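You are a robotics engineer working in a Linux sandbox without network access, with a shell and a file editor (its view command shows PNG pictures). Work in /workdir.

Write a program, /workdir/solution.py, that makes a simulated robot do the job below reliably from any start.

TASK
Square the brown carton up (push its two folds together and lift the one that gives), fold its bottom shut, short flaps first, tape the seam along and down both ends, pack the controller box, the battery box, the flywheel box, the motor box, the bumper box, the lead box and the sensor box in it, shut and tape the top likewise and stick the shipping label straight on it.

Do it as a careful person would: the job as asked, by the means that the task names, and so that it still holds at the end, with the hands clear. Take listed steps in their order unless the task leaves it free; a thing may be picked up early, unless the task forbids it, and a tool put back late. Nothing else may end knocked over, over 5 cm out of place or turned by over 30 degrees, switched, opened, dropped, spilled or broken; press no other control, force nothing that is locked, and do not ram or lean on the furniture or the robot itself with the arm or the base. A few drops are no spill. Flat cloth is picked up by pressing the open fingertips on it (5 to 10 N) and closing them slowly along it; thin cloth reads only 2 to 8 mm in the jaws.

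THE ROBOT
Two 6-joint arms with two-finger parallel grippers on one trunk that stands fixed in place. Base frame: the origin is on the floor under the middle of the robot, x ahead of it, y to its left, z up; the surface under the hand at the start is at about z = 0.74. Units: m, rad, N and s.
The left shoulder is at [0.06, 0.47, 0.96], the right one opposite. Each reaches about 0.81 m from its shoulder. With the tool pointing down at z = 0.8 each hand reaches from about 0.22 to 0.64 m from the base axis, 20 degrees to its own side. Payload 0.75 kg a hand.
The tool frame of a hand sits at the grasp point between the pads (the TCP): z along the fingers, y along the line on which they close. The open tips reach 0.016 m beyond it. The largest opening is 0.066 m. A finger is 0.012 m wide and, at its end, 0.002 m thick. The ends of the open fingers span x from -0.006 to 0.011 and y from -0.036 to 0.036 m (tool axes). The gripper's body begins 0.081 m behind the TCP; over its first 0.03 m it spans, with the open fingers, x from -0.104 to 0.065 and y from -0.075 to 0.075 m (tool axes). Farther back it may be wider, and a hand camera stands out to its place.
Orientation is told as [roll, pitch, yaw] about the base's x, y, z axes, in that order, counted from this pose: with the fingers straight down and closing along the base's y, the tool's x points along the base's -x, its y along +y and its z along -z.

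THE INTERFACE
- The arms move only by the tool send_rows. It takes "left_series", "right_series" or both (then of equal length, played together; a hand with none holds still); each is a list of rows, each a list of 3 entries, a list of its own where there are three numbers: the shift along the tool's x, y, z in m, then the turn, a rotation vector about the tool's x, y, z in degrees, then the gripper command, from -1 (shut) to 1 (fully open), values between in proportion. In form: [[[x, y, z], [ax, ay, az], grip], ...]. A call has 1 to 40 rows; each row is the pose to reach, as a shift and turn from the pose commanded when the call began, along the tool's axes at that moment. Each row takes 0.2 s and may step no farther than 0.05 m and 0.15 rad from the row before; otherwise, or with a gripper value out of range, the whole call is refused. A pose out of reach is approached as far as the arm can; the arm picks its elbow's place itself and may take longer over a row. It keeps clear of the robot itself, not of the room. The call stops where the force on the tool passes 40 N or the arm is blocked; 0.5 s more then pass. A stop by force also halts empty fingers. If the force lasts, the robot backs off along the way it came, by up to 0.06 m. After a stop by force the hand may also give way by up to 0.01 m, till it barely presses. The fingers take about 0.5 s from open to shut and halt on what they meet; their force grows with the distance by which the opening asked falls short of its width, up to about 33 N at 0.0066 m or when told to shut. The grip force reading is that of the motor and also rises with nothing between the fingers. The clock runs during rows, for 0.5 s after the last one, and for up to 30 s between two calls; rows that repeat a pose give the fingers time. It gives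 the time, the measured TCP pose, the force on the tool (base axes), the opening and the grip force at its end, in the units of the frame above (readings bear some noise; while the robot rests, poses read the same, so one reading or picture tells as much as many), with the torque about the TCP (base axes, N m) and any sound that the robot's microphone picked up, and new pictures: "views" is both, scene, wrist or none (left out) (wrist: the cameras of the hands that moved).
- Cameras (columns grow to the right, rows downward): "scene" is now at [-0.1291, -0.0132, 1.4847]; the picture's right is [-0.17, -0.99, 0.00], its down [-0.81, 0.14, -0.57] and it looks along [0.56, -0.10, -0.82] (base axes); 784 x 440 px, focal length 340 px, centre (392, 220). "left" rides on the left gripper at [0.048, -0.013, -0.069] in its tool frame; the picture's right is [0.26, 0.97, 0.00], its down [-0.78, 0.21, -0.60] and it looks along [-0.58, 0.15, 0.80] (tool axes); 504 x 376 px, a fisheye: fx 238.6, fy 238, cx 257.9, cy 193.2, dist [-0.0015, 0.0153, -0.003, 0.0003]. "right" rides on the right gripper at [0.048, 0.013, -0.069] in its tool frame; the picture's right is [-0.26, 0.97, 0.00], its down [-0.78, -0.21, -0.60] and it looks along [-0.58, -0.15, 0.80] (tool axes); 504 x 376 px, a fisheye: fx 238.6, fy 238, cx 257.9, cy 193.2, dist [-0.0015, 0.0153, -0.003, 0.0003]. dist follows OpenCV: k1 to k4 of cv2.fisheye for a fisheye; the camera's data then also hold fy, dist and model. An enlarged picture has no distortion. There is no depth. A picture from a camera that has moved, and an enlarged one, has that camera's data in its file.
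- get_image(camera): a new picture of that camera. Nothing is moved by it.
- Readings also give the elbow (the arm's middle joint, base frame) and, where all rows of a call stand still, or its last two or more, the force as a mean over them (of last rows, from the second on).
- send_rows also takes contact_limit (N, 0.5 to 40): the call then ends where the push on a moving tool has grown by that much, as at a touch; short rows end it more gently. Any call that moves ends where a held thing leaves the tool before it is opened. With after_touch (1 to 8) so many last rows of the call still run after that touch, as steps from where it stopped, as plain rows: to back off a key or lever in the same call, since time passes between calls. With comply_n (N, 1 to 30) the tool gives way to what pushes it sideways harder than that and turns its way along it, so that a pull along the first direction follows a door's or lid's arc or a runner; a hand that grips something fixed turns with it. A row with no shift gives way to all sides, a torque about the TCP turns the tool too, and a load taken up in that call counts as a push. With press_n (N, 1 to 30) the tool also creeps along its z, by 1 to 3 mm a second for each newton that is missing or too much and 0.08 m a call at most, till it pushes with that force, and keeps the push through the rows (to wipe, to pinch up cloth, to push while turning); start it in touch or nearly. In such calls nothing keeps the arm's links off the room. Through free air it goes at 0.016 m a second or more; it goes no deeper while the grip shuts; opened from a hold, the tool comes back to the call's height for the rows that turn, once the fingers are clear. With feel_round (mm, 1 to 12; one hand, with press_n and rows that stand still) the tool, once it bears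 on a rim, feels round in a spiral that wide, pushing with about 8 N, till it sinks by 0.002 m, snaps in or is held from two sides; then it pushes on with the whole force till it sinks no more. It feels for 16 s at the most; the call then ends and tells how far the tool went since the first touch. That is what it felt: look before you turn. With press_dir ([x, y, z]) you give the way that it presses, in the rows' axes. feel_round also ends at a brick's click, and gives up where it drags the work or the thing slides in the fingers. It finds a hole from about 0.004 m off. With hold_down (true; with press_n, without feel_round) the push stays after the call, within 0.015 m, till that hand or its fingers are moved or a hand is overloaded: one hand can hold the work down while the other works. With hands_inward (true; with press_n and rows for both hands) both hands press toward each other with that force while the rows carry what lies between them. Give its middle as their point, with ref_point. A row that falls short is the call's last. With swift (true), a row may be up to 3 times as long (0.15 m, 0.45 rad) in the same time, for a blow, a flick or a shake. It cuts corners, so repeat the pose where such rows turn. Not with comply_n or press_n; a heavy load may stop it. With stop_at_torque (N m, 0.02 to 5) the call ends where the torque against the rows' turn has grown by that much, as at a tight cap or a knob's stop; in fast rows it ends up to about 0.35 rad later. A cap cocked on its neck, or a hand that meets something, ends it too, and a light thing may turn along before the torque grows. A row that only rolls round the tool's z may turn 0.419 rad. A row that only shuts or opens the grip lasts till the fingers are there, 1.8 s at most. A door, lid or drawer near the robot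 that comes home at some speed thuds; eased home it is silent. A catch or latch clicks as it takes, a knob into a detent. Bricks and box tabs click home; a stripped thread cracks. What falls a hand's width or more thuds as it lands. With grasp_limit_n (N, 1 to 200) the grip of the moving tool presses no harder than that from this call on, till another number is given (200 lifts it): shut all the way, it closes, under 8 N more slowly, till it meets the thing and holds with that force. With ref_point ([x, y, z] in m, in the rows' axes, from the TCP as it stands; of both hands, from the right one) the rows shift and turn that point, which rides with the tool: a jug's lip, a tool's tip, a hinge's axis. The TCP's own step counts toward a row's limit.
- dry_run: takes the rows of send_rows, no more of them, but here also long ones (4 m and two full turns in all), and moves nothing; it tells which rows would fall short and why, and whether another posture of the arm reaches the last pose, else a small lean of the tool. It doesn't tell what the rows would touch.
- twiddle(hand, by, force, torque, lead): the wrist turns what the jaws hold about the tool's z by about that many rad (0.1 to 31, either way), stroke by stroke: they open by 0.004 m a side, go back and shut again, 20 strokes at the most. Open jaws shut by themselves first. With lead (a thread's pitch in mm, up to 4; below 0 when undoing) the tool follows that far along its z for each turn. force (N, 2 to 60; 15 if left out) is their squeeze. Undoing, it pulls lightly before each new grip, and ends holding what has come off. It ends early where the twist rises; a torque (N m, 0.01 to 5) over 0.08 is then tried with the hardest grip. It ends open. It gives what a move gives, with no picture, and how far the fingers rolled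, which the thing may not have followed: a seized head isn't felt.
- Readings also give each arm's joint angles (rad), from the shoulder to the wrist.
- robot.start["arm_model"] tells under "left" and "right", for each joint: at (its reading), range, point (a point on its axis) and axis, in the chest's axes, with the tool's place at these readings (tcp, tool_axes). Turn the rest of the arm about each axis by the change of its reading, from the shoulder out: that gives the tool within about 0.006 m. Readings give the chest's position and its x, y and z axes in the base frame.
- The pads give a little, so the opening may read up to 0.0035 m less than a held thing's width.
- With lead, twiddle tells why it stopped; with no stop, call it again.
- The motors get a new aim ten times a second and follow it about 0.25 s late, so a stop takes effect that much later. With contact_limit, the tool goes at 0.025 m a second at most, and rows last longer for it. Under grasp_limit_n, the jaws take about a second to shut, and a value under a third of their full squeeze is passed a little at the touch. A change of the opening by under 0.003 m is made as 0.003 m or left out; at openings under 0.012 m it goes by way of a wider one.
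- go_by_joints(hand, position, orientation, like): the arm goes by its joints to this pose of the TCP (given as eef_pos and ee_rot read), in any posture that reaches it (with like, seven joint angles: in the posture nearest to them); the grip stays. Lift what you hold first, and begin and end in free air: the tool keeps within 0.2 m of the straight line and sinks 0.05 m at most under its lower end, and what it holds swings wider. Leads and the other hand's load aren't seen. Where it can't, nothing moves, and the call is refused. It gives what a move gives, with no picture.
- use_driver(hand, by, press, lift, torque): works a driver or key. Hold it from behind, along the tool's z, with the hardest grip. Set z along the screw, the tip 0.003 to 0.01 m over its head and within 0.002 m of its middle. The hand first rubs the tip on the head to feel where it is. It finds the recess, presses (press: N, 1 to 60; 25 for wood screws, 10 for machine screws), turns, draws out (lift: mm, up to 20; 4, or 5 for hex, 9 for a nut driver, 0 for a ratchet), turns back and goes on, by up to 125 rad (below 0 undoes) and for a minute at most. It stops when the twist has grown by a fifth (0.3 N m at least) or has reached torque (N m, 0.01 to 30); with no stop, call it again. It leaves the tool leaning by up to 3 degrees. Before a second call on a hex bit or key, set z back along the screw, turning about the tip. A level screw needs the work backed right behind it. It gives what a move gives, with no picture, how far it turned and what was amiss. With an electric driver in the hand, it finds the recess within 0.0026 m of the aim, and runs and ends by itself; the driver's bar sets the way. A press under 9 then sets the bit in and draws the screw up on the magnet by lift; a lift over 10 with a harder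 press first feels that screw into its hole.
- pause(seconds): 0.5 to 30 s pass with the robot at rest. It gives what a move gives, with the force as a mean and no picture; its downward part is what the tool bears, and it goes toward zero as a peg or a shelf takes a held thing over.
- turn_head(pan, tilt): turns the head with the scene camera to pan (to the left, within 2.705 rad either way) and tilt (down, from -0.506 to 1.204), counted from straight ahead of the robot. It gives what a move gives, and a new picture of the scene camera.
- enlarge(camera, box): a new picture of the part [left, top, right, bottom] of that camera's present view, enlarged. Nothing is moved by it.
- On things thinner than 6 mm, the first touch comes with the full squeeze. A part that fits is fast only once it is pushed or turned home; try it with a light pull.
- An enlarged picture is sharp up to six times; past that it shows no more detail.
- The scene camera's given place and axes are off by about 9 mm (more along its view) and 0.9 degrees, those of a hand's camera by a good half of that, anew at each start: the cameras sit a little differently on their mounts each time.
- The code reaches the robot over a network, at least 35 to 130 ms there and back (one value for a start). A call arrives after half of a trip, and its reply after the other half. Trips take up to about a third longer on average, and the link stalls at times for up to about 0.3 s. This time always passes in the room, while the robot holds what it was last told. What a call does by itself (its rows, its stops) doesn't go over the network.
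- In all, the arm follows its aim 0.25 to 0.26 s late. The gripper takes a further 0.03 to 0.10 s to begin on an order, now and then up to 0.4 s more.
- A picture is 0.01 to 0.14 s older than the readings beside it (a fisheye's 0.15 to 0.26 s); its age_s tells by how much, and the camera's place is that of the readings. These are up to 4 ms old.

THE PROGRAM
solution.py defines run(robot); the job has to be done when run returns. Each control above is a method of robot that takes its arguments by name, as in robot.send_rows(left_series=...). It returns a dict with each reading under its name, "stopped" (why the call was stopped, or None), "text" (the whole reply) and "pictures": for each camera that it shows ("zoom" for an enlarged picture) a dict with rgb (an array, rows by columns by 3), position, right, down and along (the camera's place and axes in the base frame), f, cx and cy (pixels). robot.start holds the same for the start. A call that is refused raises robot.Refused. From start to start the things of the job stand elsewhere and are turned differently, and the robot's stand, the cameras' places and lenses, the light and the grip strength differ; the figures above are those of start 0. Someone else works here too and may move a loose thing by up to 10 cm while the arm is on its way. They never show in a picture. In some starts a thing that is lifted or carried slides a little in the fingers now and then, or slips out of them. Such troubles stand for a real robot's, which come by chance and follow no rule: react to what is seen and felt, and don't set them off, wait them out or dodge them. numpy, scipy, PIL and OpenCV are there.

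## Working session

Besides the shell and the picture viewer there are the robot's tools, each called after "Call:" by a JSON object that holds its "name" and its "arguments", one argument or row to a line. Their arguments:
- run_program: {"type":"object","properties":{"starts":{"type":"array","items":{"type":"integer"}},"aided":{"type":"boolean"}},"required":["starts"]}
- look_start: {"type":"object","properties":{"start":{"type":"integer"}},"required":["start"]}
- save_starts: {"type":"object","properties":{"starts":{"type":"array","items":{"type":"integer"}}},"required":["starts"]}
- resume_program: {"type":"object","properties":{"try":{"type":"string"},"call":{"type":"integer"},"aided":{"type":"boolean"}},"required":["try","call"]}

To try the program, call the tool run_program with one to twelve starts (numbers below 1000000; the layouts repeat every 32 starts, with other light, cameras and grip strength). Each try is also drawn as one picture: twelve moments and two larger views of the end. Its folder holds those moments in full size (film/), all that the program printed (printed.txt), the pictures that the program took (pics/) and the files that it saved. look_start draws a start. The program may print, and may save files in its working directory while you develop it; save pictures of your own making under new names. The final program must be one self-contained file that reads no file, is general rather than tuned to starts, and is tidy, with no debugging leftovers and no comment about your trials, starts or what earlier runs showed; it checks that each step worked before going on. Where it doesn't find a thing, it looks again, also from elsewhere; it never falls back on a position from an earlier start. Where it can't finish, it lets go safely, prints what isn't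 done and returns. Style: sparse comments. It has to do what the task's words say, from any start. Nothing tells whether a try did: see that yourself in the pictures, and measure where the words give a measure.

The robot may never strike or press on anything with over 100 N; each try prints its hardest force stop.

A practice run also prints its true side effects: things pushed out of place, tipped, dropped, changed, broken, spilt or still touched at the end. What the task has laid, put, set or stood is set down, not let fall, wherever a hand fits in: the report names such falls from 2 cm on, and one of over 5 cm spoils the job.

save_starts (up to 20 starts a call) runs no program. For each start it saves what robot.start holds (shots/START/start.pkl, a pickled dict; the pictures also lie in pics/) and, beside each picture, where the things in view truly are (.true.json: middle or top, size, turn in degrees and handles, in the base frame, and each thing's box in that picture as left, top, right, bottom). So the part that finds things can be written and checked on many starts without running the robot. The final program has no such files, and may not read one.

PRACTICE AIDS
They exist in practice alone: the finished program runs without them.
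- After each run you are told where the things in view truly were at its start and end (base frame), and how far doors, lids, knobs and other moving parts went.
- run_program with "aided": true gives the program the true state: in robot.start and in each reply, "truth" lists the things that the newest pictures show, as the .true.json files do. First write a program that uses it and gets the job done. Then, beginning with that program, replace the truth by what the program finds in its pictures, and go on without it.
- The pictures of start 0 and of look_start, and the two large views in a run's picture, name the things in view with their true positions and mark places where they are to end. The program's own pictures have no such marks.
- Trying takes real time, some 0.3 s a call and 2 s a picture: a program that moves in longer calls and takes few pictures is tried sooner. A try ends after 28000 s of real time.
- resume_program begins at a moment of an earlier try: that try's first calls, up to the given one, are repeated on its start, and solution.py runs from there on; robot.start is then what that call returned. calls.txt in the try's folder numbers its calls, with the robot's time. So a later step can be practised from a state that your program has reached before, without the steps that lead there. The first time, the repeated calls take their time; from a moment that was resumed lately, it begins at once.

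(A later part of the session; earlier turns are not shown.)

```bash
cd /workdir && cat src/job2.py
```

```text
    # -------------------------------------------------------------- erecting the carton

    def see_tube(self, shears):
        """Looks at the lying carton; True if it is where it was."""
        (centre, yaw, _), shape = self.tube, functools.partial(tube, far=self.far)
        view = self.eyes.scene(on_table(centre + 0.04 * heading(yaw), yaw, (0.56, 0.4, 0.2)).corners())
        shear, found, turned, share = view.find_card(shape, shears, centre, yaw)
        if len(shears) > 1 and shear > 2:
            shear, found, turned, share = view.find_card(shape, shear + np.arange(-9, 10, 3), found, turned)
        cmp_tube(self.rig, found, turned, shear, share)  #D
        if share < 0.35:
            raise Failed("the carton is not to be seen")
        self.tube = found, turned, shear
        reach = 0.17 * np.cos(rad(shear))
        self.things["flat"] = on_table(found + reach / 2 * heading(turned), turned, (0.244 + abs(reach), 0.273, 0.008 + 0.17 * np.sin(rad(shear))))
        return norm(found - centre) < 0.006 and abs(turned - yaw) < 3

    def slide_flat(self):
        rig = self.rig
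        for _ in range(5):
            centre, yaw, _ = self.tube
            self.flat = centre + 0.085 * heading(yaw), yaw
            way = self.flat_way()
            off = way[-1][0] - self.flat[0]
            if abs(off[0]) < 0.015 and -0.03 < off[1] < 0.007 and abs(way[-1][1] - yaw) < 4:
                return
            plans, goals = rig.agree(lambda h, *how: sliding(h, way, *how), [()], list(itertools.product((-10, 0, 10, 20, 30), (0, 180))),
                                     lambda lean, twist: 0.004 * abs(lean), ("flat",))
            paths = {h: sliding(h, way, *plans[h]) for h in HANDS}
            rig.enter(goals, 0.04)
            if self.see_tube((2,)):
                rig.both(lambda h: paths[h][1])
                rig.both(lambda h: paths[h][2:], shift=0.008, turn=0.04)
                self.tube = way[-1][0] - 0.085 * heading(way[-1][1]), way[-1][1], 2
            rig.rest(*HANDS)
            self.see_tube((2,))
        raise Failed("the flat carton cannot be brought to its place")

    def touch_table(self, poses):
        """Sets both hands down on the table; the heights at which they stop correct the arms' own."""
        rig = self.rig
        rig.both(lambda h: poses[h].moved(0.014 * EZ), shift=0.01)
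        rig.settle(*HANDS)
        for h in HANDS:
            for depth in np.arange(-0.008, 0.02, 0.003):
                rig.move(**{h: poses[h].moved(-depth * EZ)}, shift=0.004)
                if rig.lag(h)[2] < -0.004:
                    error = rig.pose(h).tip[2] - 0.011 * abs(poses[h].R[2, 0]) - TABLE
                    log("touch", h, round(error * 1000, 1), rig.lag(h), rig.force(h))  #D
                    rig.arm[h].base = rig.arm[h].base - error * EZ
                    break
        rig.both(lambda h: poses[h].moved(0.006 * EZ))

    def open_flat(self, fold, u, force):
        rig = self.rig
        self.touch_table({h: at_fold(h, fold, u, -0.022) for h in HANDS})
        rig.both(lambda h: [at_fold(h, fold, u, squeeze, lift) for squeeze, lift in ((-0.012, 0), (0.008, 0), (0.012, 0.022))], shift=0.004)
        for squeeze in np.arange(0.018, 0.09, 0.006):
            if not rig.both(lambda h: at_fold(h, fold, u, squeeze, 0.022), shift=0.004):
                return False
            apart = (rig.pose("right").tip - rig.pose("left").tip) @ u
            log(f"  squeeze {squeeze:.3f} apart {apart:.4f} F {rig.force('left') @ u:.0f} {rig.force('right') @ u:.0f} z {rig.pose('left').tip[2] - TABLE:.4f} {rig.pose('right').tip[2] - TABLE:.4f}", truth_of(rig, "back wall"))  #D
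            if (rig.force("right") - rig.force("left")) @ u > 2 * force or apart < 0.4:
                break
        return True

    def square(self):
        """Pushes the folds together, raises the one that gives, and bends the tube past square so that it stays."""
        rig = self.rig
        self.tube = self.flat[0] - 0.085 * heading(self.flat[1]), self.flat[1], 2
        for force in (24, 28, 24, 31, 21, 28, 0):
            self.see_tube((2, 20, 35, 50, 70, 90))
            if self.tube[2] < 10:
                self.slide_flat()
            centre, yaw, shear = self.tube
            if shear > 84:
                return
            u = heading(yaw)
            fold, first = centre - 0.12 * u, max(shear, 30)

            def path(h, slide):
                start = at_fold(h, fold, u, -0.022) if shear < 10 else at_corner(h, fold, u, shear).moved(SIDE[h] * 0.02 * u)
                bend = [at_corner(h, fold + slide * u, u, angle) for angle in range(100, 141, 10) if h == "right"]
                return [start.moved(0.05 * EZ), start.moved(0.004 * EZ)] + raising(h, fold, u, first, slide) + bend

            plans, goals = rig.agree(path, [(slide,) for slide in np.arange(0, 0.21, 0.03)], ignore=("flat", "table"),
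                                     cost=lambda slide: 3 * abs((centre + slide * u)[1] + 0.06))
            paths, foot = {h: path(h, *plans[h]) for h in HANDS}, fold + plans["left"][0] * u
            rig.enter(goals, SHUT)
            if not self.see_tube((shear,)):
                continue
            if self.open_flat(fold, u, force) if shear < 10 else rig.both(lambda h: paths[h][1], shift=0.01):
                rig.both(lambda h: paths[h][2:10], shift=0.008)
                tr(rig, "back wall")  #D
                rig.move(right=at_corner("right", foot, u, 97), shift=0.005)
                stop = rig.aim("left")
                rig.move(left=[stop.moved(0.002 * EZ - 0.03 * u), stop.moved(0.06 * EZ - 0.06 * u), stop.moved(0.2 * EZ - 0.16 * u)], shift=0.01)
                rig.move(right=paths["right"][10:], shift=0.008)
                rig.pause(5)
                tr(rig, "back wall"); rep(rig, "bent", "right")  #D
                rig.move(right=[at_corner("right", foot, u, angle).moved((0.008 + (130 - angle) * 0.0003) * EZ) for angle in range(130, 79, -10)], shift=0.01)
                self.tube = foot + 0.12 * u, yaw, 90
            rig.both(lambda h: [rig.pose(h).moved(SIDE[h] * 0.02 * u + up * EZ) for up in (0.01, 0.08)])
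            self.things["flat"] = on_table(self.tube[0], yaw, (0.3, 0.273, 0.18 if self.tube[2] > 10 else 0.012))
            rig.rest(*HANDS)
        raise Failed("the carton will not stay square")

    def see_carton(self, *states):
        """Looks at the standing carton, whose flaps are in one of the states; True if it is where it was."""
        was = self.carton
        view = self.eyes.scene(Block(was.at(), 0, (0.42, 0.56, 0.3)).corners())
        angles, centre, axis, share = view.find_card(was.shape, states or [was.angles], was.centre, was.axis)
        cmp_carton(self.rig, centre, axis, angles, share)  #D
        if share < 0.3:
            raise Failed("the carton is not to be seen")
        self.place(Carton(centre, axis, was.rim, angles))
        return norm(centre - was.centre) < 0.007 and abs(axis - was.axis) < 3

    def see_flaps(self):
        """Looks at how far the upper flaps are folded; gives the near one's angle."""
        self.see_carton(*((short, near, short, far) for short, near, far in (
            (0, 0, 0), (45, 0, 0), (70, 5, 5), (90, 0, 0), (87, 0, 50), (87, 50, 50), (87, 70, 70), (90, 90, 90))))
        return self.carton.angles[1]

    def place(self, carton):
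        self.things.pop("flat", None)
        self.carton, self.things["carton"] = carton, carton.block()

    def stands(self):
        """Whether the carton that was being tipped now stands, or lies."""
        view = self.eyes.scene(cuboid((0.2, 0.62), (-0.36, 0.24), (TABLE, TABLE + 0.28)))
        up = view.find_card(self.carton.shape, [self.carton.angles], self.carton.centre, self.carton.axis)[3]
        down = view.find_card(functools.partial(tube, far=self.far), [self.tube[2]], *self.tube[:2])[3]
        log("stands", round(up, 2), round(down, 2))  #D
        self.things.pop("carton" if down > up else "flat", None)
        return up >= down

    def stand_up(self, rim=ON_FLAPS):
        """Takes the lying carton by its near short flaps and stands it up, with these on top."""
        rig, (at, axis) = self.rig, STATIONS["stand"]
        goal = Carton((max(at[0], self.edges[0] + 0.09), at[1]), axis, rim)
        ways = list(itertools.product((15, 22, 29, 36), (90, 82, 74, 66)))
        for _ in range(4):
            self.see_tube((self.tube[2],))
            plans, goals = rig.agree(lambda h, *how: sum(standing_up(h, *self.tube, self.far, goal, *how), []), ways,
                                     cost=lambda pitch, most: 0.004 * pitch - 0.015 * (most - 90), ignore=("flat",))
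            paths = {h: standing_up(h, *self.tube, self.far, goal, *plans[h]) for h in HANDS}
            rig.enter(goals, 0.055)
            if not self.see_tube((self.tube[2],)):
                continue
            rig.both(lambda h: paths[h][0][1])
            rig.settle(*HANDS)
            if rig.both(lambda h: paths[h][0][2], shift=0.01):
                rig.grip(3, left=SHUT, right=SHUT)
            rep(rig, "pinch")  #D
            if all(0.0012 < rig.width(h) < 0.006 for h in HANDS):
                rig.both(lambda h: paths[h][1], shift=0.012)
                rep(rig, "stood")  #D
                rig.grip(2, left=0.045, right=0.045)
                rig.both(lambda h: paths[h][2], shift=0.012)
                self.place(goal)
                rig.rest(*HANDS)
                if self.stands():
                    return
            else:
                rig.grip(2, left=0.055, right=0.055)
                rig.both(lambda h: paths[h][0][0], shift=0.012)
                rig.rest(*HANDS)
        raise Failed("the carton cannot be stood up")

    def drag(self, at, axis, within=0.012):
        """Slides the carton along by its near long flap."""
        rig = self.rig
        for _ in range(5):
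            self.see_carton()
            carton = self.carton
            if norm((carton.centre - at)[:2]) < within and abs(carton.axis - axis) < 250 * within:
                return
            rig.rest("left")
            how, q = rig.choose("right", lambda *how: dragging(carton, at, axis, *how), ignore=("carton",),
                                options=itertools.product((-30, -15, 0, 15, 30), (-30, -15, 0, 15, 30), (1, -1)),
                                cost=lambda first, last, flip: 0.003 * (abs(first) + abs(last)) + 0.02 * abs(first - last))
            above, pinch, *way, clear = dragging(carton, at, axis, *how)
            rig.enter({"right": q}, above.gap)
            if not self.see_carton():
                continue
            rig.settle("right")
            if rig.move(right=pinch, shift=0.01):
                rig.grip(3, right=SHUT)
            log("drag", how); rep(rig, "pinch", "right")  #D
            if 0.0012 < rig.width("right") < 0.006:
                rig.move(right=way, shift=0.008, turn=0.04)
                self.place(carton.toward(at, axis))
                above = clear
            rig.grip(2, right=above.gap)
            rig.move(right=above, shift=0.012)
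            rig.rest("right")
        raise Failed("the carton cannot be brought to its place")

    def shove(self, at, axis, within=0.015):
        """Slides and turns the shut carton between both hands, by a quarter turn at a time."""
        rig = self.rig
        for _ in range(8):
            self.see_carton()
            turn = axis - self.carton.axis
            if norm((self.carton.centre - at)[:2]) < within and abs(turn) < 270 * within:
                return self.place(self.carton.toward(self.carton.centre, self.carton.axis % 180))
            goal = self.carton.axis + turn / np.ceil(abs(turn) / 105 + 0.01)
            plans, goals = rig.agree(lambda h, *how: cornering(h, self.carton, at, goal, *how), [(45,), (135,), (225,), (315,)],
                                     list(itertools.product((0, 10, 20, 30), (1, -1))), lambda corner, lean, flip: 0.004 * lean, ("carton",))
            rig.enter(goals, OPEN)
            if self.see_carton():
                paths = {h: cornering(h, self.carton, at, goal, *plans[h]) for h in HANDS}
                rig.both(lambda h: paths[h][:2], shift=0.012)
                rig.settle(*HANDS)
                if rig.both(lambda h: paths[h][2:-2], shift=0.006, turn=0.05):
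                    rep(rig, "shoved")  #D
                    rig.both(lambda h: paths[h][-2:], shift=0.012)
                    self.place(self.carton.toward(at, goal))
                else:
                    rig.withdraw(*HANDS, by=0.08)
            rig.rest(*HANDS)
        raise Failed("the carton cannot be brought to its place")

    # -------------------------------------------------------------- flaps

    def approach(self, build, own, cost=None, gap=SHUT):
        """Brings both hands to the start of their paths on the carton; gives each hand's option."""
        for _ in range(4):
            self.see_carton()
            plans, goals = self.rig.agree(lambda h, *how: build(h, self.carton, *how), [()], own, cost, ("carton",))
            self.rig.enter(goals, gap)
            if self.see_carton():
                return plans
        raise Failed("the carton does not stay in its place")

    def crease_short_flaps(self, most):
        """Bends the empty carton's short flaps far inward, so that they spring back to level."""
        rig = self.rig

        def path(h, carton, steep):
            return ([short_flap(h, carton, 0, steep, off=0.045)] + [short_flap(h, carton, a, steep) for a in np.linspace(0, most, 16)])

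        plans = self.approach(path, [(-5,), (0,), (5,)], lambda steep: 0.01 * abs(steep))
        paths = {h: path(h, self.carton, *plans[h]) for h in HANDS}
        rig.both(lambda h: paths[h][0])
        rig.settle(*HANDS)
        if rig.both(lambda h: paths[h][1:], shift=0.008):
            rig.pause(14)
        rep(rig, "creased"); tr(rig, "bottom flap")  #D
        rig.both(lambda h: paths[h][-2:7:-1] + [short_flap(h, self.carton, 45, *plans[h], reach=0.08, off=0.07)], shift=0.012)
        self.place(Carton(self.carton.centre, self.carton.axis, ON_FLAPS, (87, 0, 87, 0)))
        rig.rest(*HANDS)

    def turn_flaps(self, plans, first, last):
        """Folds long flaps, with each soft arm led ahead by as much as it trails; False if one jams."""
        rig, carton = self.rig, self.carton
        for angle in np.linspace(first, last, 1 + int(round((last - first) / 9))):
            inward = {h: long_flap(h, carton, angle, *how, off=-1).p - long_flap(h, carton, angle, *how, off=0).p for h, how in plans.items()}
            lead = {h: max(rig.lag(h) @ inward[h], 0) for h in plans}
            log(f"  flap {angle:.0f} lead", {h: round(k * 1000) for h, k in lead.items()}, truth_of(rig, "front top flap" if carton.rim == UPRIGHT else "front bottom flap"), truth_of(rig, "back top flap" if carton.rim == UPRIGHT else "back bottom flap"))  #D
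            if max(lead.values()) > 0.033 or not rig.move(**{h: long_flap(h, carton, angle, *plans[h], off=-lead[h]) for h in plans}, shift=0.006):
< truncated lines 264-489 >
...      rig, holding = self.rig, False
        for force, depth in ((6, 0.044), (8, 0.044), (6, 0.03), (9, 0.03), (7, 0.03)):
            if not holding:
                self.hold_taped() if self.see_flaps() == 90 else shut()
            if self.can_tape(self.carton):
                self.take_gun()
                rig.bear("left", straddling(self.carton), 23)
                try:
                    holding = not self.roll_strip(force)
                except Failed:
                    log("  roll_tape", traceback.format_exc()[-200:])  #D
                    holding = False
                    rig.move(right=rig.aim("right").moved(0.03 * EZ + 0.02 * unit(rig.aim("right").p - self.carton.at())), shift=0.01)
                self.put_gun()
                if holding and self.see_carton():
                    continue
            holding = False
            rig.withdraw("left")
            rig.rest("left")
            if self.taped(depth):
                return
        raise Failed("the tape does not cover the seam and the end")

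    def tape_bottom(self):
        self.tape_half(self.close_bottom)

    def tape_top(self):
        self.tape_half(self.close_top)

    def turn_round(self):
        """The gun cannot press on the left end hard enough, so the ends change places for a second, overlapping strip."""
        at, axis = self.taping_station()
        self.shove(at, axis - 180)

    # -------------------------------------------------------------- packing

    def lay_down(self):
        """Lays the carton on its side, with its open top toward the robot."""
        rig, (at, axis) = self.rig, STATIONS["turn"]
        for _ in range(4):
            self.shove(*STATIONS["tape"], 0.03)
            plans = self.approach(lambda h, carton, *how: sum(laying_down(h, carton, at, axis, *how), []),
                                  list(itertools.product((50, 56), (-90, 90), (-30, -15, 0))), lambda lean, twist, first: -0.01 * lean, OPEN)
            paths = {h: laying_down(h, self.carton, at, axis, *plans[h]) for h in HANDS}
            rig.both(lambda h: paths[h][0])
            rig.settle(*HANDS)
            rig.both(lambda h: paths[h][1], shift=0.005)
            rep(rig, "squeezed"); log(norm(rig.pose("left").tip - rig.pose("right").tip))  #D
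            rig.both(lambda h: paths[h][2], shift=0.004, turn=0.04)
            rig.pause(2)
            rep(rig, "hang"); log(norm(rig.pose("left").tip - rig.pose("right").tip)); snap(self, key="inside")  #D
            rig.both(lambda h: paths[h][3], shift=0.006)
            self.tube, self.far = (vec(*at[:2], TABLE), axis - 180, 90), 0.056
            self.things["flat"] = on_table(at, axis, (0.248, 0.273, 0.178))
            standing = self.things.pop("carton")
            rig.rest(*HANDS)
            self.things["carton"] = standing
            if not self.stands():
                return
        raise Failed("the carton cannot be laid on its side")

    def turn_upright(self):
        self.stand_up(UPRIGHT)

    def stow(self):
        """Sets the box in the left hand down on its stack; False if it has swung round in the jaws or is lost."""
        rig, (_, name, home, (lean, _, slide)) = self.rig, self.held
        stack = STACK_OF[name]
        for _ in range(4):
            spot = Block((*self.carton.at(STACKS[stack][0])[:2], self.levels[stack] + home.size[2] / 2), self.carton.axis, home.size)
            path = stowing(self.carton, spot, lean, slide)
            rig.travel("left", rig.choose("left", lambda: path, [()], ignore=("carton", "table", "right", *BOXES))[1], pace=0.8)
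            if self.see_carton():
                break
            self.drag(*STATIONS["pack"], 0.025)
        else:
            raise Failed("the carton does not stay in its place")
        if self.holds_box():
            grasp = box_grasp(home, 0, lean, 0, slide)
            swing = self.eyes.hand("left").find_swing(name, rig.pose("left"), (home.corners() - grasp.p) @ grasp.R)
            log("   swing", swing); cmp_held(self)  #D
            if abs(swing) > 20:
                self.put()
                return False
            rig.settle("left")
            rig.move(left=[pose.moved(gap=SHUT) for pose in path[1:-1]], shift=0.01)
            rig.settle("left", tries=2)
            rig.lower("left", path[-1], np.arange(0.012, -0.017, -0.004))
        placed, top = self.holds_box(), spot.top + rig.pose("left").p[2] - path[-1].p[2]
        self.release(spot, path[-1])
        rig.move(left=[pose for pose in path[-2::-1] if pose.p[2] > rig.aim("left").p[2] - 0.005], shift=0.015)
        cmp_box(rig, name, spot, round(top - spot.top, 3), "put")  #D
        if placed:
            self.levels[stack] = np.clip(top, spot.top - 0.003, spot.top + 0.03)
        elif not self.lies_in_carton(name):
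            self.seek_box(name)
            return False
        return True

    def lies_in_carton(self, name):
        view = self.eyes.peer("left", self.carton.at(up=-0.08), -EZ, 0.15, (0.26, 0.32))
        fits = (view.find_box(name, None, level) for level in {FLOOR, *self.levels})
        return any(share > 0.45 and self.things["carton"].distance(box.centre) < 0 for box, share in fits)

    def pack_box(self, name):
        for _ in range(8):
            found = self.packing_grasps(name, self.things[name])
            log("pack", name, found and found[0][0])  #D
            if not found:
                self.restage(name)
            elif self.take("left", name, *found[0]) and self.stow():
                return
        raise Failed(f"the {name} box cannot be packed")

    def pack(self):
        self.drag(*STATIONS["pack"])
        while self.unpacked:
            self.pack_box(self.unpacked[0])
            del self.things[self.unpacked.pop(0)]
        self.rig.rest("left")

    def restage(self, name):
        """Moves a box to where it can be taken in the way that its stack needs."""
        size, room = self.things[name].size, [on_table(self.carton.centre, self.carton.axis, BODY + (0.12, 0.12, 0))]
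        spots = (spot for spot in self.parking(name, room) if self.packing_grasps(name, on_table(*spot, size)))
        if not self.shift_box("left", name, list(itertools.islice(spots, 30))):
            raise Failed(f"the {name} box is out of reach")

    def fold_top(self):
        """With the boxes under them the short flaps cannot be creased flat, so the right hand wedges both down."""
        rig = self.rig

        def first(h, carton):
            return pinning(carton) if h == "left" else wedging(carton)

        def path(h, carton, *how):
            return (first(h, carton) + changing_flaps(h, carton, *how) + [long_flap(h, carton, a, *how, off=-0.02) for a in range(0, 91, 15)]
                    + [straddling(carton, 0.01)] * (h == "left"))

        plans = self.approach(path, list(itertools.product((15, 30, 45, 60), (41, 49))), lambda skew, lean: 0.004 * skew)
        short = {h: first(h, self.carton) for h in HANDS}
        rig.both(lambda h: short[h][0])
        rig.settle(*HANDS)
        if not (rig.both(lambda h: short[h][1:-2], shift=0.008) and rig.move(right=short["right"][-2:], shift=0.004)) or rig.lag("right")[2] < -0.016:
            return self.let_go()
        rep(rig, "wedge"); snap(self, self.carton.at(), 0.2, "top flap")  #D
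        far, near = ({h: plans[h]} for h in HANDS)
        rig.move(left=changing_flaps("left", self.carton, *plans["left"]), shift=0.012)
        if not self.turn_flaps(far, 0, 56):
            return self.let_go()
        rep(rig, "far"); snap(self, self.carton.at(), 0.2, "top flap")  #D
        rig.move(right=changing_flaps("right", self.carton, *plans["right"]), shift=0.012)
        return self.hold_shut(plans) if self.turn_flaps(far, 63, 90) and self.turn_flaps(near, 0, 90) else self.let_go()

    def close_top(self):
        for _ in range(4):
            if self.see_flaps() < 30:
                self.drag(*self.taping_station())
            if self.fold_long_flaps() if min(self.carton.angles[::2]) > 80 else self.fold_top():
                return
        raise Failed("the top flaps will not shut")

    # -------------------------------------------------------------- label

    def see_label(self):
        """Looks at the label on its feeder; True if it is where it was."""
        was = self.label
        if not (was and self.note_label(self.eyes.scene(on_table(was[0], 0, (0.4, 0.4, 0.08)).corners()))):
            self.search_table(self.note_label, "label")
            return False
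        return norm(self.label[0] - was[0]) < 0.006 and abs(self.label[1] - was[1]) < 4

    def peel_label(self):
        rig = self.rig
        for _ in range(4):
            self.see_label()
            how, q = rig.choose("right", lambda *how: peeling(*self.label, *how), itertools.product((15, 22, 30, 38), (1, -1)),
                                lambda pitch, roll: 0.005 * pitch, ("feeder",))
            path = peeling(*self.label, *how)
            rig.enter({"right": q}, path[0].gap)
            if not self.see_label():
                continue
            rig.move(right=path[1], shift=0.01)
            rig.settle("right")
            if rig.move(right=path[2], shift=0.005):
                rig.grip(3, right=SHUT)
                log("peel", how); rep(rig, "pinch", "right")  #D
                rig.move(right=path[3:], shift=0.005)
                rig.arm["right"].carry(LABEL_LOAD)
                return
            rig.move(right=path[1::-1], shift=0.01)
        raise Failed("the label cannot be taken off its feeder")

    def sight_label(self, profile):
        spot = self.carton.at(0, LABEL_OFF)
        found = self.eyes.scene(Block(spot + 0.03 * EZ, 0, (0.2, 0.3, 0.06)).corners()).find_label_over(spot, self.carton.axis, profile)
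        cmp_label(self, *found)  #D
        return found

    def bring_label(self):
        """The right hand brings the label over the carton, and the left one waits beside it."""
        rig = self.rig
        for _ in range(4):
            self.see_carton()
            carton = self.carton
            how, q = rig.choose("right", lambda *how: sum(labelling(carton.at(0, LABEL_OFF), carton.axis, *how), []),
                                itertools.product((28, 32, 36), (1, -1)), lambda pitch, roll: 0.01 * pitch, ("carton", "left"))
            rig.travel("right", q, pace=0.6)
            waiting = [dabbing(carton, 0.12, 0.05), dabbing(carton, 0.05), dabbing(carton, -0.05)]
            rig.enter({"left": rig.choose("left", lambda: waiting, [()], ignore=("carton", "right"))[1]}, waiting[0].gap)
            if self.see_carton():
                self.place(carton)
                return how
            rig.rest("left")
        raise Failed("the carton does not stay in its place")

    def lay_label(self, pitch, roll):
        """Lines the label up by eye and lays it down; gives the hand's way out, or None if it has no label."""
        rig = self.rig
        goal = spot, axis = self.carton.at(0, LABEL_OFF), self.carton.axis
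        for _ in range(4):
            lay, away = labelling(spot, axis, pitch, roll)
            rig.move(right=lay[1], shift=0.006)
            rig.settle("right")
            centre, yaw, share = self.sight_label(label_profile(pitch, pitch + 13, 0.016))
            if share < 0.3:
                rig.move(right=lay[0])
                return None
            if norm(centre - goal[0]) < 0.003 and abs(yaw - goal[1]) < 2:
                break
            spot, axis = goal[0] + rot_z(rad(goal[1] - yaw)) @ (spot - centre), axis + goal[1] - yaw
        rig.move(right=lay[2:], shift=0.004)
        return away

    def dab(self, along, gap=0.034):
        rig = self.rig
        rig.move(left=[rig.aim("left").moved(0.01 * EZ), dabbing(self.carton, along, 0.01, gap)], shift=0.008)
        rig.bear("left", dabbing(self.carton, along, 0, gap), 11)

    def stick_label(self):
        rig, away = self.rig, None
        for _ in range(3):
            self.peel_label()
            away = self.lay_label(*self.bring_label())
            rig.arm["right"].carry()
            if away:
                break
            rig.rest(*HANDS)
        else:
            raise Failed("the label does not come off its feeder")
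        rig.move(left=dabbing(self.carton, 0.045, 0.02), shift=0.01)
        for along in (0.045, 0.018, -0.006):
            self.dab(along)
        rig.grip(3, right=away[0].gap)
        rig.move(right=away, shift=0.004)
        rig.rest("right")
        for along in (-0.02, -0.035, -0.05):
            self.dab(along, 0.02)
        for along in np.linspace(-0.048, 0.048, 6):
            self.dab(along, 0.054)
        rig.withdraw("left")
        rig.rest("left")
        self.see_carton()
        centre, yaw, share = self.sight_label([(-0.057, 0), (0.057, 0)])
        if share < 0.6 or abs(yaw - self.carton.axis) > 6:
            raise Failed("the label does not lie flat and straight on the carton")

    # -------------------------------------------------------------- troubles

    def stand_clear(self):
        """Puts down what the hands hold and takes them out of the way, as far as that can be done."""
        rig = self.rig

        def leave(h):
            if rig.clearance(h, rig.joints(h)[None])[0] < 0.01:
                if not (self.gun_home if h == "right" else self.held):
                    rig.grip(2, **{h: max(rig.width(h), 0.03)})
                rig.withdraw(h)

        for h in HANDS:
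            rig.arm[h].lose(rig.joints(h))
        for action in (lambda: leave("right"), lambda: leave("left"), lambda: self.held and self.put(),
                       lambda: self.gun_home and self.put_gun(), lambda: rig.rest("left"), lambda: rig.rest("right")):
            with contextlib.suppress(Failed, rig.robot.Refused):
                action()


STEPS = (("calibrating the cameras", Job.calibrate), ("finding the things", Job.survey), ("making room", Job.clear),
         ("squaring the carton", Job.square), ("standing it up", Job.stand_up),
         ("shutting and taping its bottom", Job.tape_bottom), ("turning it round", Job.turn_round), ("taping the other end", Job.tape_bottom),
         ("laying it down", Job.lay_down), ("standing it upright", Job.turn_upright), ("packing the boxes", Job.pack),
         ("shutting and taping its top", Job.tape_top), ("turning it round", Job.turn_round), ("taping the other end", Job.tape_top),
         ("sticking the label on", Job.stick_label))


def run(robot):
    job = Job(robot)
    for done, (_, step) in enumerate(STEPS):
        for _ in range(2):
            try:
                step(job)
                break
            except (Failed, robot.Refused) as trouble:
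                print(f"Trouble: {trouble}.")
                job.stand_clear()
        else:
            print("Not done: " + ", ".join(what for what, _ in STEPS[done:]) + ".")
            return
    print("The carton is packed, taped and labelled.")
```

```bash
cd /workdir && sed -n 262,492p src/job2.py
```

```text
            log(f"  flap {angle:.0f} lead", {h: round(k * 1000) for h, k in lead.items()}, truth_of(rig, "front top flap" if carton.rim == UPRIGHT else "front bottom flap"), truth_of(rig, "back top flap" if carton.rim == UPRIGHT else "back bottom flap"))  #D
            if max(lead.values()) > 0.033 or not rig.move(**{h: long_flap(h, carton, angle, *plans[h], off=-lead[h]) for h in plans}, shift=0.006):
                return False
        return True

    def let_go(self):
        """Takes both hands off the flaps, up and outward."""
        rig = self.rig
        rig.both(lambda h: [rig.pose(h).moved(k * (0.5 * EZ - rig.pose(h).R[:, 2])) for k in (0.005, 0.07)], shift=0.01)
        rig.rest(*HANDS)
        return False

    def fold_long_flaps(self):
        """Shuts both long flaps and leaves the left hand on them; False if they jam."""
        rig = self.rig

        def path(h, carton, *how):
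            return ([long_flap(h, carton, 0, *how, off=0.045)] + [long_flap(h, carton, a, *how, off=-0.02) for a in range(0, 91, 15)]
                    + [straddling(carton, 0.01)] * (h == "left"))

        plans = self.approach(path, list(itertools.product((0, 15, 30, 45, 60), (41, 49))), lambda skew, lean: 0.004 * skew)
        rig.both(lambda h: long_flap(h, self.carton, 0, *plans[h], off=0.02))
        rig.settle(*HANDS)
        return self.hold_shut(plans) if self.turn_flaps(plans, 0, 90) else self.let_go()

    def hold_shut(self, plans):
        """The left hand takes over both long flaps, and the right one leaves."""
        rig = self.rig
        rep(rig, "long"); tr(rig, "flap")  #D
        rig.pause(6)
        rig.move(left=[long_flap("left", self.carton, 90, *plans["left"], off=0.005), straddling(self.carton, 0.01)], shift=0.008)
        rig.bear("left", straddling(self.carton), 12)
        heights = [rig.pose(h).tip[2] - self.carton.at()[2] for h in HANDS]
        rig.move(right=[long_flap("right", self.carton, 90, *plans["right"], off=k) for k in (0.012, 0.09)])
        self.place(Carton(self.carton.centre, self.carton.axis, self.carton.rim, CLOSED))
        rig.rest("right")
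        rep(rig, "hold", "left")  #D
        log("heights", np.round(heights, 3))  #D
        self.see_carton()
        return max(heights) < 0.019 and rig.pose("left").tip[2] < self.carton.at()[2] + 0.019 or self.let_go()

    def close_bottom(self):
        for most in (154, 160, 165):
            if self.see_flaps() < 30:
                self.drag(*STATIONS["stand"], 0.05)
                self.crease_short_flaps(most)
                self.drag(*self.taping_station())
            if self.fold_long_flaps():
                return
        raise Failed("the bottom flaps will not shut")

    # -------------------------------------------------------------- tape

    def see_gun(self):
        """Looks at the lying tape gun; True if it is where it was."""
        was = self.gun
        if not (was and self.note_gun(self.eyes.scene(on_table(was[0] + 0.08 * heading(was[1]), 0, (0.5, 0.5, 0.06)).corners()))):
            self.search_table(self.note_gun, "tape gun")
            return False
        cmp_gun(self.rig, *self.gun, 1)  #D
        return norm(self.gun[0] - was[0]) < 0.008 and abs(self.gun[1] - was[1]) < 5

    def rate_stroke(self, carton, slant):
        path = [rolling(carton, *place) for part in tape_stroke(carton, slant) for place in part]
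        return self.rig.rate("right", path, ("carton", "handle", "roll", "table", "left"), [1])

    def can_tape(self, carton, score=1.5):
        rig, arm = self.rig, self.rig.arm["right"]
        self.things["carton"] = carton.block()
        scores = [rig.rate("left", [straddling(carton)], ("carton", "right"))]
        arm.carry(*GUN_LOAD)
        scores.append(self.rate_stroke(carton, 28))
        arm.carry()
        return min(k for k, _ in scores) > score and bool(self.gun_ways())

    def taping_station(self):
        """The place nearest to the usual one where the carton can be taped, with the gun and the feeder where they are."""
        self.see_gun()
        (at, axis), offs = STATIONS["tape"], cuboid(range(-2, 5), range(-2, 7), range(-2, 3))
        at = at + max(self.edges[0] + 0.115 - at[0], 0) * EX
        cartons = (Carton(at + 0.013 * off, axis + 3 * off[2], self.carton.rim, CLOSED) for off in sorted(offs, key=norm))
        tools = [self.things[k] for k in ("handle", "roll", "feeder") if k in self.things]
        found = next((c for c in cartons if min(tool.distance(c.at(up=0.02 - c.rim)) for tool in tools) > 0.17 and self.can_tape(c, 1.75)), None)
        self.place(self.carton)
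        if found is None:
            raise Failed("there is no room for taping the carton")
        log("station", found.centre, found.axis)  #D
        return found.centre, found.axis

    def holds_gun(self):
        return 0.017 < self.rig.width("right") < 0.032

    def gun_ways(self):
        return self.rig.ranked("right", lambda raised: gun_path(*self.gun, raised), [(0,), (10,), (20,), (30,)],
                               lambda raised: 0.002 * raised, ("handle", "roll", "table", "left"))

    def take_gun(self):
        rig = self.rig
        for _ in range(6):
            self.see_gun()
            ways = self.gun_ways()
            if not ways:
                break
            (raised,), q = ways[0]
            rig.enter({"right": q}, 0.056)
            centre, yaw = self.gun
            if not self.see_gun():
                continue
            start, above, _, grasp, lifted = gun_path(centre, yaw, raised)
            rig.move(right=above)
            rig.settle("right")
            if rig.move(right=grasp, shift=0.008):
                rig.grip(3, right=SHUT)
            rep(rig, "gun", "right")  #D
            if self.holds_gun():
                self.gun_home, self.gun_width = self.gun_home or (centre, yaw), rig.width("right")
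                rig.arm["right"].carry(*GUN_LOAD)
                rig.move(right=lifted.moved(gap=SHUT), shift=0.012)
                if self.holds_gun():
                    del self.things["handle"], self.things["roll"]
                    return
                self.hand_is_empty("right")
            else:
                rig.move(right=[grasp, start])
        raise Failed("the tape gun cannot be taken up")

    def hand_is_empty(self, h):
        self.rig.arm[h].carry()
        self.rig.grip(2, **{h: OPEN})
        self.rig.rest(h)

    def put_gun(self):
        """Lays the gun back where it was taken from; if it has slipped out, takes it up again first."""
        rig = self.rig
        for _ in range(4):
            if not self.holds_gun():
                self.hand_is_empty("right")
                self.take_gun()
            (raised,), q = rig.choose("right", lambda raised: gun_path(*self.gun_home, raised)[::-1], [(0,), (10,), (20,), (30,)],
                                      lambda raised: 0.002 * raised, ("table", "left"))
            start, above, near, grasp, _ = gun_path(*self.gun_home, raised)
            rig.travel("right", q, pace=0.7)
            rig.move(right=near.moved(gap=SHUT), shift=0.012)
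            rig.settle("right")
            if self.holds_gun():
                rig.move(right=grasp.moved(0.001 * EZ, SHUT), shift=0.004)
                rig.arm["right"].carry()
                rig.grip(2, right=SHUT)
                rig.grip(3, right=grasp.gap)
                rig.move(right=[above, start], shift=0.012)
                self.gun, self.gun_home = self.gun_home, None
                self.see_gun()
                rig.rest("right")
                return
        raise Failed("the tape gun cannot be laid back")

    def roll(self, along, up, tilt, inward=0.0, down=0.0):
        """Moves the roller; True if tape is heard to come off. The gun's twist in the jaws shows in their opening."""
        rig = self.rig
        self.gun_width = min(self.gun_width, rig.width("right"))
        twist = 0 if down else np.sign(along) * min(4000 * (rig.width("right") - self.gun_width), 15)
        pose = rolling(self.carton, along, up, tilt, inward, down, twist)
        moved = rig.move(right=pose.moved((self.droop - 0.001 * abs(twist) * (inward > 0)) * self.carton.out(NEAR), push=pose.push), shift=0.005, turn=0.03)
        rep_roller(self, twist, inward)  #D
        if not (moved and self.holds_gun()):
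            raise Failed("the tape gun has caught or slipped")
        return "rip" in rig.heard

    def roll_strip(self, force):
        """Leans on the right end till the tape takes, and lays it up that wall and along the seam; False if none comes off."""
        rig = self.rig
        rated = [(*self.rate_stroke(self.carton, slant), slant) for slant in (16, 22, 28, 36, 44)]
        score, q, slant = max(rated, key=lambda r: r[0] - 0.008 * r[2])
        if not score:
            return False
        log("slant", slant)  #D
        before, wall, edge, seam, away = tape_stroke(self.carton, slant)
        rig.travel("right", q, pace=0.7)
        for self.droop in (0, 0.014, 0.028):
            self.roll(*before[-1])
            rig.settle("right", within=0.003, tries=2)
            push = next((push for push in np.arange(0, 9, 1.5) if self.roll(*wall[0], push)), None)
            if push is not None:
                for more, place in zip((2.5, 3, 3.5, 3.5, 3.5), wall[1:]):
                    self.roll(*place, push + more)
                for place in edge:
                    self.roll(*place)
                rig.settle("right", within=0.003, tries=2)
                for place in seam:
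                    self.roll(*place, down=force)
                for place in away:
                    self.roll(*place)
                return True
        for place in before[::-1]:
            self.roll(*place)
        return False

    def taped(self, depth):
        """Whether tape is to be seen down the right end and along the seam to its middle."""
        if self.see_flaps() < 90:
            return False
        carton = self.carton
        view = self.eyes.scene(Block(carton.at(), 0, (0.4, 0.4, 0.16)).corners())
        seam = view.stripe(np.array([carton.at(along) for along in np.linspace(-0.108, -0.006, 6)]), carton.out(LEFT), carton.out(NEAR))
        log("seam", view.stripe(np.array([carton.at(along) for along in np.linspace(-0.11, 0.11, 12)]), carton.out(LEFT), carton.out(NEAR)).round(2))  #D
        points = np.array([carton.at(-0.124, 0, -down) for down in (0.008, 0.026, depth)])
        end = self.eyes.peer("right", points[1], carton.out(LEFT) - 0.8 * EZ).stripe(points, EZ, carton.out(NEAR))
        self.rig.rest("right")
        log("taped", seam.round(2), end.round(2))  #D
        return seam.min() > 0.15 and end.min() > 0.085

    def hold_taped(self):
        """Puts the left hand back on flaps that tape keeps shut."""
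        rig = self.rig
        for _ in range(4):
            if not self.can_tape(self.carton, 1.7):
                self.shove(*self.taping_station())
            path = [straddling(self.carton, 0.06), straddling(self.carton, 0.01)]
            rig.enter({"left": rig.choose("left", lambda: path, [()], ignore=("carton",))[1]}, OPEN)
            if self.see_carton():
                rig.move(left=path[1], shift=0.01)
                return
            rig.rest("left")
        raise Failed("the carton does not stay in its place")

    def tape_half(self, shut):
        """Shuts the flaps, holds them, and tapes the right end and half the seam; once more if the strip is faulty."""
        rig, holding = self.rig, False
        for force, depth in ((6, 0.044), (8, 0.044), (6, 0.03), (9, 0.03), (7, 0.03)):
            if not holding:
                self.hold_taped() if self.see_flaps() == 90 else shut()
```

```bash
cd /workdir && cat src/job.py
```

```text
# ------------------------------------------------------------------ the job

BODY = vec(0.248, 0.178, 0.109)
STATIONS = {"open": (vec(0.395, -0.11, 0), -92), "stand": (vec(0.35, -0.05, 0), 105), "tape": (vec(0.395, -0.14, 0), 125),
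            "turn": (vec(0.45, -0.05, 0), 95), "pack": (vec(0.375, -0.03, 0), 122)}

STACKS = ((-0.07, 26, 0.024), (0.007, 8, 0.0), (0.078, -14, -0.02))  # place on the carton's axis; the hand's lean and offset there
STACK_OF = dict(zip(BOXES, (0, 0, 1, 1, 2, 2, 1)))
FLOOR = TABLE + 0.006


def on_table(centre, yaw, size):
    return Block((*centre[:2], TABLE + size[2] / 2), yaw, size)


def across(box, turn):
    """The width of a box between jaws that are turned so far from its length."""
    return box.size[1 - int(round(turn / 90)) % 2]


def span(box, turn, roll):
    """The widest that jaws can close on a box which they meet askew."""
    skew = rad(abs(wrap(turn, 90)))
    return across(box, turn) / np.cos(skew) / np.cos(rad(roll)) + 0.014 * np.tan(skew)


def box_grasp(box, turn, lean, roll=0, slide=0.0):
    """The open hand round a box, its x turned from the box's length, its wrist leaning that way."""
    way = heading(box.yaw + turn)
    R = expm(way * rad(roll)) @ frame(leaning(way, lean), x=way)
    pad = box.centre + slide * way
    lowest = 0.005 + 0.01 * np.cos(rad(lean)) + 0.008 * abs(np.sin(rad(lean))) + 0.015 * abs(np.sin(rad(roll)))
    pad[2] = max(pad[2], box.top - box.size[2] + lowest)
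    return Pose(pad - R @ PAD, R, min(OPEN, span(box, turn, roll) + 0.024))


def jaws(box):
    return Block(box.centre, box.yaw, (0.03, box.size[1] + 0.052, 0.1))


def pick_path(box, *how):
    grasp = box_grasp(box, *how)
    return [grasp.moved(0.025 * EZ - 0.055 * grasp.R[:, 2]), grasp.moved(0.028 * EZ), grasp, grasp.moved(0.06 * EZ)]


def put_path(box, lean, roll, slide=0.0):
    """Down at a slant, which drags a box that hangs by one end level again; then straight up."""
    down = box_grasp(box, 0, lean, roll, slide)
    return [down.moved(0.075 * EZ - 2 * slide * heading(box.yaw)), down.moved(0.012 * EZ), down, down.moved(0.06 * EZ)]


class Job:
    def __init__(self, robot):
        self.rig = Rig(robot)
        self.things = self.rig.things
        self.eyes = self.edges = self.flat = self.tube = self.carton = self.label = None
        self.gun = self.gun_home = self.gun_width = None
        self.droop, self.held = 0.0, None
        self.levels, self.unpacked = [FLOOR] * 3, list(BOXES)
        self.far = 0.1365

    # -------------------------------------------------------------- looking

    def calibrate(self):
        rig = self.rig
        self.things["leaflet"] = Block((0.92, 0, 0.9), 0, (0.4, 0.7, 0.4))
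        self.things["clutter"] = Block((0.55, 0, 0.78), 0, (0.7, 1.4, 0.08))
        rig.rest(*HANDS)
        eyes = self.eyes = Eyes(rig)
        for _ in range(3):
            centre, yaw, _ = eyes.scene().find_flat()
            frame_points = on_table(centre, yaw, (0.47, 0.33, 0.01)).corners()
            shots = [("scene", None, eyes.scene(frame_points))]
            centre, yaw, _ = shots[0][2].find_flat(centre, yaw)
            for h in HANDS:
                views = []
                for q in eyes.viewpoints(h, centre, 8):
                    rig.travel(h, q)
                    views.append((h, eyes.hand(h), rig.joints(h)))
                rig.rest(h)
                eyes.white[h] = np.median([view.white for _, view, _ in views], 0)
                shots += [(h, q, View(view.picture, view.position, view.axes, eyes.white[h])) for _, view, q in views]
            pickle.dump(([(h, q, v.picture) for h, q, v in shots], eyes.whole, rig.robot.truth), open("cal.dat", "wb"))  #D
            (centre, yaw), shares = eyes.calibrate(shots, centre, yaw)
            now = eyes.scene(frame_points).find_flat(centre, yaw)
            if np.median(shares) > 0.4 and now[2] > 0.5 and norm(now[0] - centre) < 0.004:
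                self.flat = now[:2]
                del self.things["clutter"]
                return
        raise Failed("the cameras cannot be calibrated on the flat carton")

    def floor_at(self, point):
        return TABLE + 0.011 * ("flat" in self.things and self.things["flat"].distance(vec(*point[:2], TABLE + 0.005)) < 0)

    def spot_box(self, view, name, near=None):
        box, share = view.find_box(name, near, TABLE if near is None else self.floor_at(near))
        if near is None and box and self.floor_at(box.centre) > TABLE:
            box, share = view.find_box(name, box.centre, self.floor_at(box.centre))
        cmp_box(self.rig, name, box, share, near is not None)  #D
        if share > 0.5:
            self.things[name] = box
        return share > 0.5

    def survey(self):
        """Finds the table's edges and all the things of the job."""
        eyes = self.eyes
        ends, side = eyes.scene().find_table()
        self.edges = ends[:, 0].max(), side
        left = eyes.scene(cuboid((0.24, 0.72), (-0.2, self.edges[1]), (TABLE,)))
        right = eyes.scene(cuboid((0.26, 0.8), (-0.66, 0.0), (TABLE, TABLE + 0.08)))
        self.note_flat(eyes.scene(on_table(*self.flat, (0.6, 0.46, 0.01)).corners()))
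        for name in BOXES:
            if not self.spot_box(left, name) and not self.spot_box(right, name):
                self.seek_box(name)
        self.note_gun(right)
        self.note_label(right)
        cmp_all(self)  #D

    def note_flat(self, view):
        centre, yaw, share = view.find_flat()
        if share < 0.45:
            raise Failed("the flat carton is not to be seen")
        self.flat, self.things["flat"] = (centre, yaw), on_table(centre, yaw, (0.41, 0.273, 0.012))

    def note_gun(self, view):
        centre, yaw, share = view.find_gun()
        if share > 0.4:
            self.gun = centre, yaw
            self.things["handle"] = on_table(centre, yaw, (0.13, 0.024, 0.046))
            self.things["roll"] = on_table(centre + rot_z(rad(yaw)) @ vec(0.155, 0.013, 0), yaw, (0.175, 0.115, 0.06))
        return share > 0.4

    def note_label(self, view):
        centre, yaw, share = view.find_label(self.label)
        if share > 0.5:
            self.label = centre, yaw
            self.things["feeder"] = on_table(centre + 0.013 * heading(yaw + 90), yaw, (0.135, 0.155, 0.085))
        return share > 0.5

    def search_table(self, found, what):
        """Looks all over the table, with the arms out of the way and then with the hands' cameras."""
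        self.rig.rest(*HANDS)
        for y in (0.3, -0.05, -0.4):
            if found(self.eyes.scene(cuboid((0.22, 0.8), (y - 0.33, y + 0.33), (TABLE,)))):
                return
        for h, x, y in (("left", 0.45, 0.3), ("left", 0.55, 0.05), ("right", 0.55, -0.15), ("right", 0.45, -0.4)):
            seen = found(self.eyes.peer(h, vec(x, y, TABLE), vec(0.2, 0, -1), 0.4, (0.25, 0.38)))
            self.rig.rest(h)
            if seen:
                return
        raise Failed(f"the {what} is not to be seen")

    def seek_box(self, name):
        self.search_table(lambda view: self.spot_box(view, name), name + " box")

    # -------------------------------------------------------------- boxes

    def grasps(self, h, name, askew=False):
        box = self.things[name]
        tilts = list(itertools.product((0, -15, 15, -30, 30), (0, -12, 12))) if askew else [(0, 0)]
        options = [(turn + skew, lean, roll) for turn in (0, 90, 180, 270) for skew, roll in tilts
                   for lean in (-30, -20, -10, 0, 10, 20, 30, 38, 45) if span(box, turn + skew, roll) < 0.0605]
        return self.rig.ranked(h, lambda *how: pick_path(box, *how), options, ignore=(name, "flat", "leaflet", OTHER[h]),
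                               cost=lambda turn, lean, roll: 0.015 * abs(wrap(turn, 90)) + 0.003 * abs(lean) + 0.03 * abs(roll))

    def packing_grasps(self, name, box):
        """Grasps with which the left hand can put this box on its stack."""
        _, lean, slide = STACKS[STACK_OF[name]]
        width = max(k for k in box.size[:2] if k < 0.0605)
        options = [(turn, lean + more, 0, slide) for turn in (0, 90, 180, 270) for more in (0, -3, 3) if across(box, turn) == width]
        return self.rig.ranked("left", lambda *how: pick_path(box, *how), options, ignore=(name, "leaflet", "right"),
                               cost=lambda turn, tilt, *_: 0.03 * abs(tilt - lean))

    def holds(self, h, box, how):
        return across(box, how[0]) - 0.006 < self.rig.width(h) < span(box, how[0], how[2]) + 0.003

    def take(self, h, name, how, q):
        """Takes a box up; False if it is no longer where it was, or not in the jaws."""
        rig, planned = self.rig, self.things[name]
        rig.grip(**{h: box_grasp(planned, *how).gap})
        rig.travel(h, q)
        seen = self.spot_box(self.eyes.hand(h), name, planned.centre)
        box = self.things[name]
        turned = wrap(box.yaw - planned.yaw, 90 if box.size[0] == box.size[1] else 180)
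        if not seen or box.size[2] != planned.size[2] or abs(turned) > 15:
            self.seek_box(name)
            return False
        box = Block(box.centre, planned.yaw + turned, box.size)
        _, above, grasp, lifted = pick_path(box, *how)
        rig.move(**{h: above}, shift=0.012)
        rig.settle(h)
        if rig.move(**{h: grasp}, shift=0.007):
            rig.grip(3, **{h: SHUT})
        cmp_grasp(rig, h, name, box, how)  #D
        width = across(box, how[0])
        holds = self.holds(h, box, how)
        rig.move(**{h: lifted.moved(gap=SHUT) if holds else [rig.aim(h).moved(gap=grasp.gap), lifted]}, shift=0.012)
        if not (holds and self.holds(h, box, how)):
            self.seek_box(name)
            return False
        home = Block(box.centre, box.yaw + 90 * round(how[0] / 90), (box.size[:2].sum() - width, width, box.size[2]))
        self.held = h, name, home, how[1:]
        self.things[name] = Block(-EZ, 0, home.size)
        rig.arm[h].carry([(*PAD, norm(home.corners() - grasp.p - grasp.R @ PAD).max() - 0.005)], weight=0.8)
        return True

    def holds_box(self):
        h, _, home, _ = self.held
        return self.rig.width(h) > home.size[1] - 0.008

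    def release(self, spot, down):
        h, name, *_ = self.held
        self.rig.arm[h].carry()
        self.rig.grip(2, **{h: down.gap})
        self.things[name], self.held = spot, None

    def put(self, spot=None):
        """Sets the box in the hand down, or back where it was; looks for it if it was lost on the way."""
        rig, (h, name, home, how) = self.rig, self.held
        path = _, near, down, above = put_path(spot or home, *how)
        rig.travel(h, rig.choose(h, lambda: path, [()], ignore=("table", *self.things))[1], pace=0.8)
        if self.holds_box():
            rig.move(**{h: near.moved(gap=SHUT)}, shift=0.01)
            rig.settle(h, tries=1)
            rig.lower(h, down, (0.004, 0, -0.004))
        placed = self.holds_box()
        self.release(spot or home, down)
        rig.move(**{h: above}, shift=0.012)
        cmp_box(rig, name, spot or home, 1, "put")  #D
        if not placed:
            self.seek_box(name)

    def shift_box(self, h, name, spots, askew=False):
        """Moves a box to the first of the spots (centre, yaw) that suits; False if there is none."""
        box, rig = self.things[name], self.rig
        others = [self.things[k] for k in BOXES if k != name]
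        for how, q in self.grasps(h, name, askew)[:6]:
            width = across(box, how[0])
            size = vec(box.size[:2].sum() - width, width, box.size[2])
            for centre, yaw in spots:
                spot = Block((*centre[:2], self.floor_at(centre) + size[2] / 2), yaw, size)
                if any(min(jaws(spot).gap(b), jaws(b).gap(spot)) < 0 or spot.gap(b) < 0.012 for b in others):
                    continue
                if rig.rate(h, put_path(spot, *how[1:]), ignore=(name, "flat", OTHER[h]))[0] > 1.6:
                    log("shift", name, h, how, spot.centre, yaw)  #D
                    rig.rest(OTHER[h])
                    if self.take(h, name, how, q):
                        self.put(spot)
                    return True
        return False

    def flat_way(self):
        """The places through which the flat carton goes to where it is opened, with room for a hand beside the gun."""
        (start, yaw), (goal, turned) = self.flat, STATIONS["open"]
        tools = [self.things[k] for k in ("handle", "roll", "feeder") if k in self.things]
        goal = goal + TABLE * EZ
        while any(min(tool.gap(on_table(goal, turned, (0.43, 0.29, 0))), tool.gap(on_table(goal + 0.205 * heading(turned), turned, (0.1, 0.11, 0)))) < 0 for tool in tools):
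            goal = goal + 0.005 * EY
        y = max(start[1], goal[1])
        return [(start, yaw), (vec(start[0], y, TABLE), yaw), (vec(goal[0], y, TABLE), turned), (goal, turned)]

    def work_room(self):
        """The parts of the table that the carton and the hands will need."""
        way = self.flat_way()
        centre, yaw = way[-1]
        return ([on_table(centre - 0.25 * heading(yaw), yaw, (0.12, 0.15, 0.1))] + [on_table(*place, (0.43, 0.3, 0.1)) for place in way]
                + [on_table(at, axis, BODY + (0.07, 0.07, 0)) for name, (at, axis) in STATIONS.items() if name != "open"])

    def parking(self, name, room):
        """Spots outside the room, those with the most space round them and in easy reach first."""
        (near, left), spots = self.edges, []
        others = [self.things[k] for k in BOXES if k != name]
        for centre in cuboid(np.arange(near + 0.05, 0.62, 0.015), np.arange(0.12, min(left - 0.04, 0.58), 0.015), (0,)):
            for yaw in (0, 90):
                spot = on_table(centre, yaw, self.things[name].size)
                rim = min(left - spot.corners()[:, 1].max(), spot.corners()[:, 0].min() - near)
                if rim > 0.018 and min(spot.gap(b) for b in room) > 0.005:
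                    reach = norm(centre[:2] - shoulder("left")[:2])
                    cost = (0.4 * max(reach - 0.42, 0) - 0.1 * centre[1] - min(rim, 0.045)
                            - min(0.04, *(spot.gap(b) for b in others)) + 0.01 * (yaw > 0))
                    spots += [(cost, centre, yaw), (cost, centre, yaw + 180)]
        return [spot[1:] for spot in sorted(spots, key=lambda spot: spot[0])]

    def clear(self):
        """Moves the boxes out of the carton's way, to where the left hand can get them."""
        relay = [(vec(x, y, 0), yaw) for x, y in ((0.37, 0.0), (0.4, 0.02), (0.34, -0.03), (0.42, -0.03)) for yaw in range(0, 360, 30)]
        for _ in range(30):
            room = self.work_room()
            astray = [k for k in BOXES if min(self.things[k].gap(b) for b in room) < 0 or not self.grasps("left", k)]
            if not astray:
                self.rig.rest(*HANDS)
                before = {k: self.things[k].centre for k in BOXES}
                self.survey()
                if all(norm(self.things[k].centre - before[k]) < 0.015 for k in BOXES):
                    return
                continue
            astray.sort(key=lambda k: (self.floor_at(self.things[k].centre) == TABLE, -self.things[k].centre[1]))
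            beside = [k for k in BOXES if any(k != a and self.things[k].gap(self.things[a]) < 0.04 for a in astray)]
            if not (any(self.shift_box("left", k, self.parking(k, room)) for k in astray)
                    or any(self.shift_box(h, k, relay, askew) for askew in (False, True) for k in astray for h in HANDS[::-1])
                    or any(self.shift_box("left", k, self.parking(k, room)) for k in beside)):
                break
        raise Failed("the boxes cannot be cleared out of the way")
```

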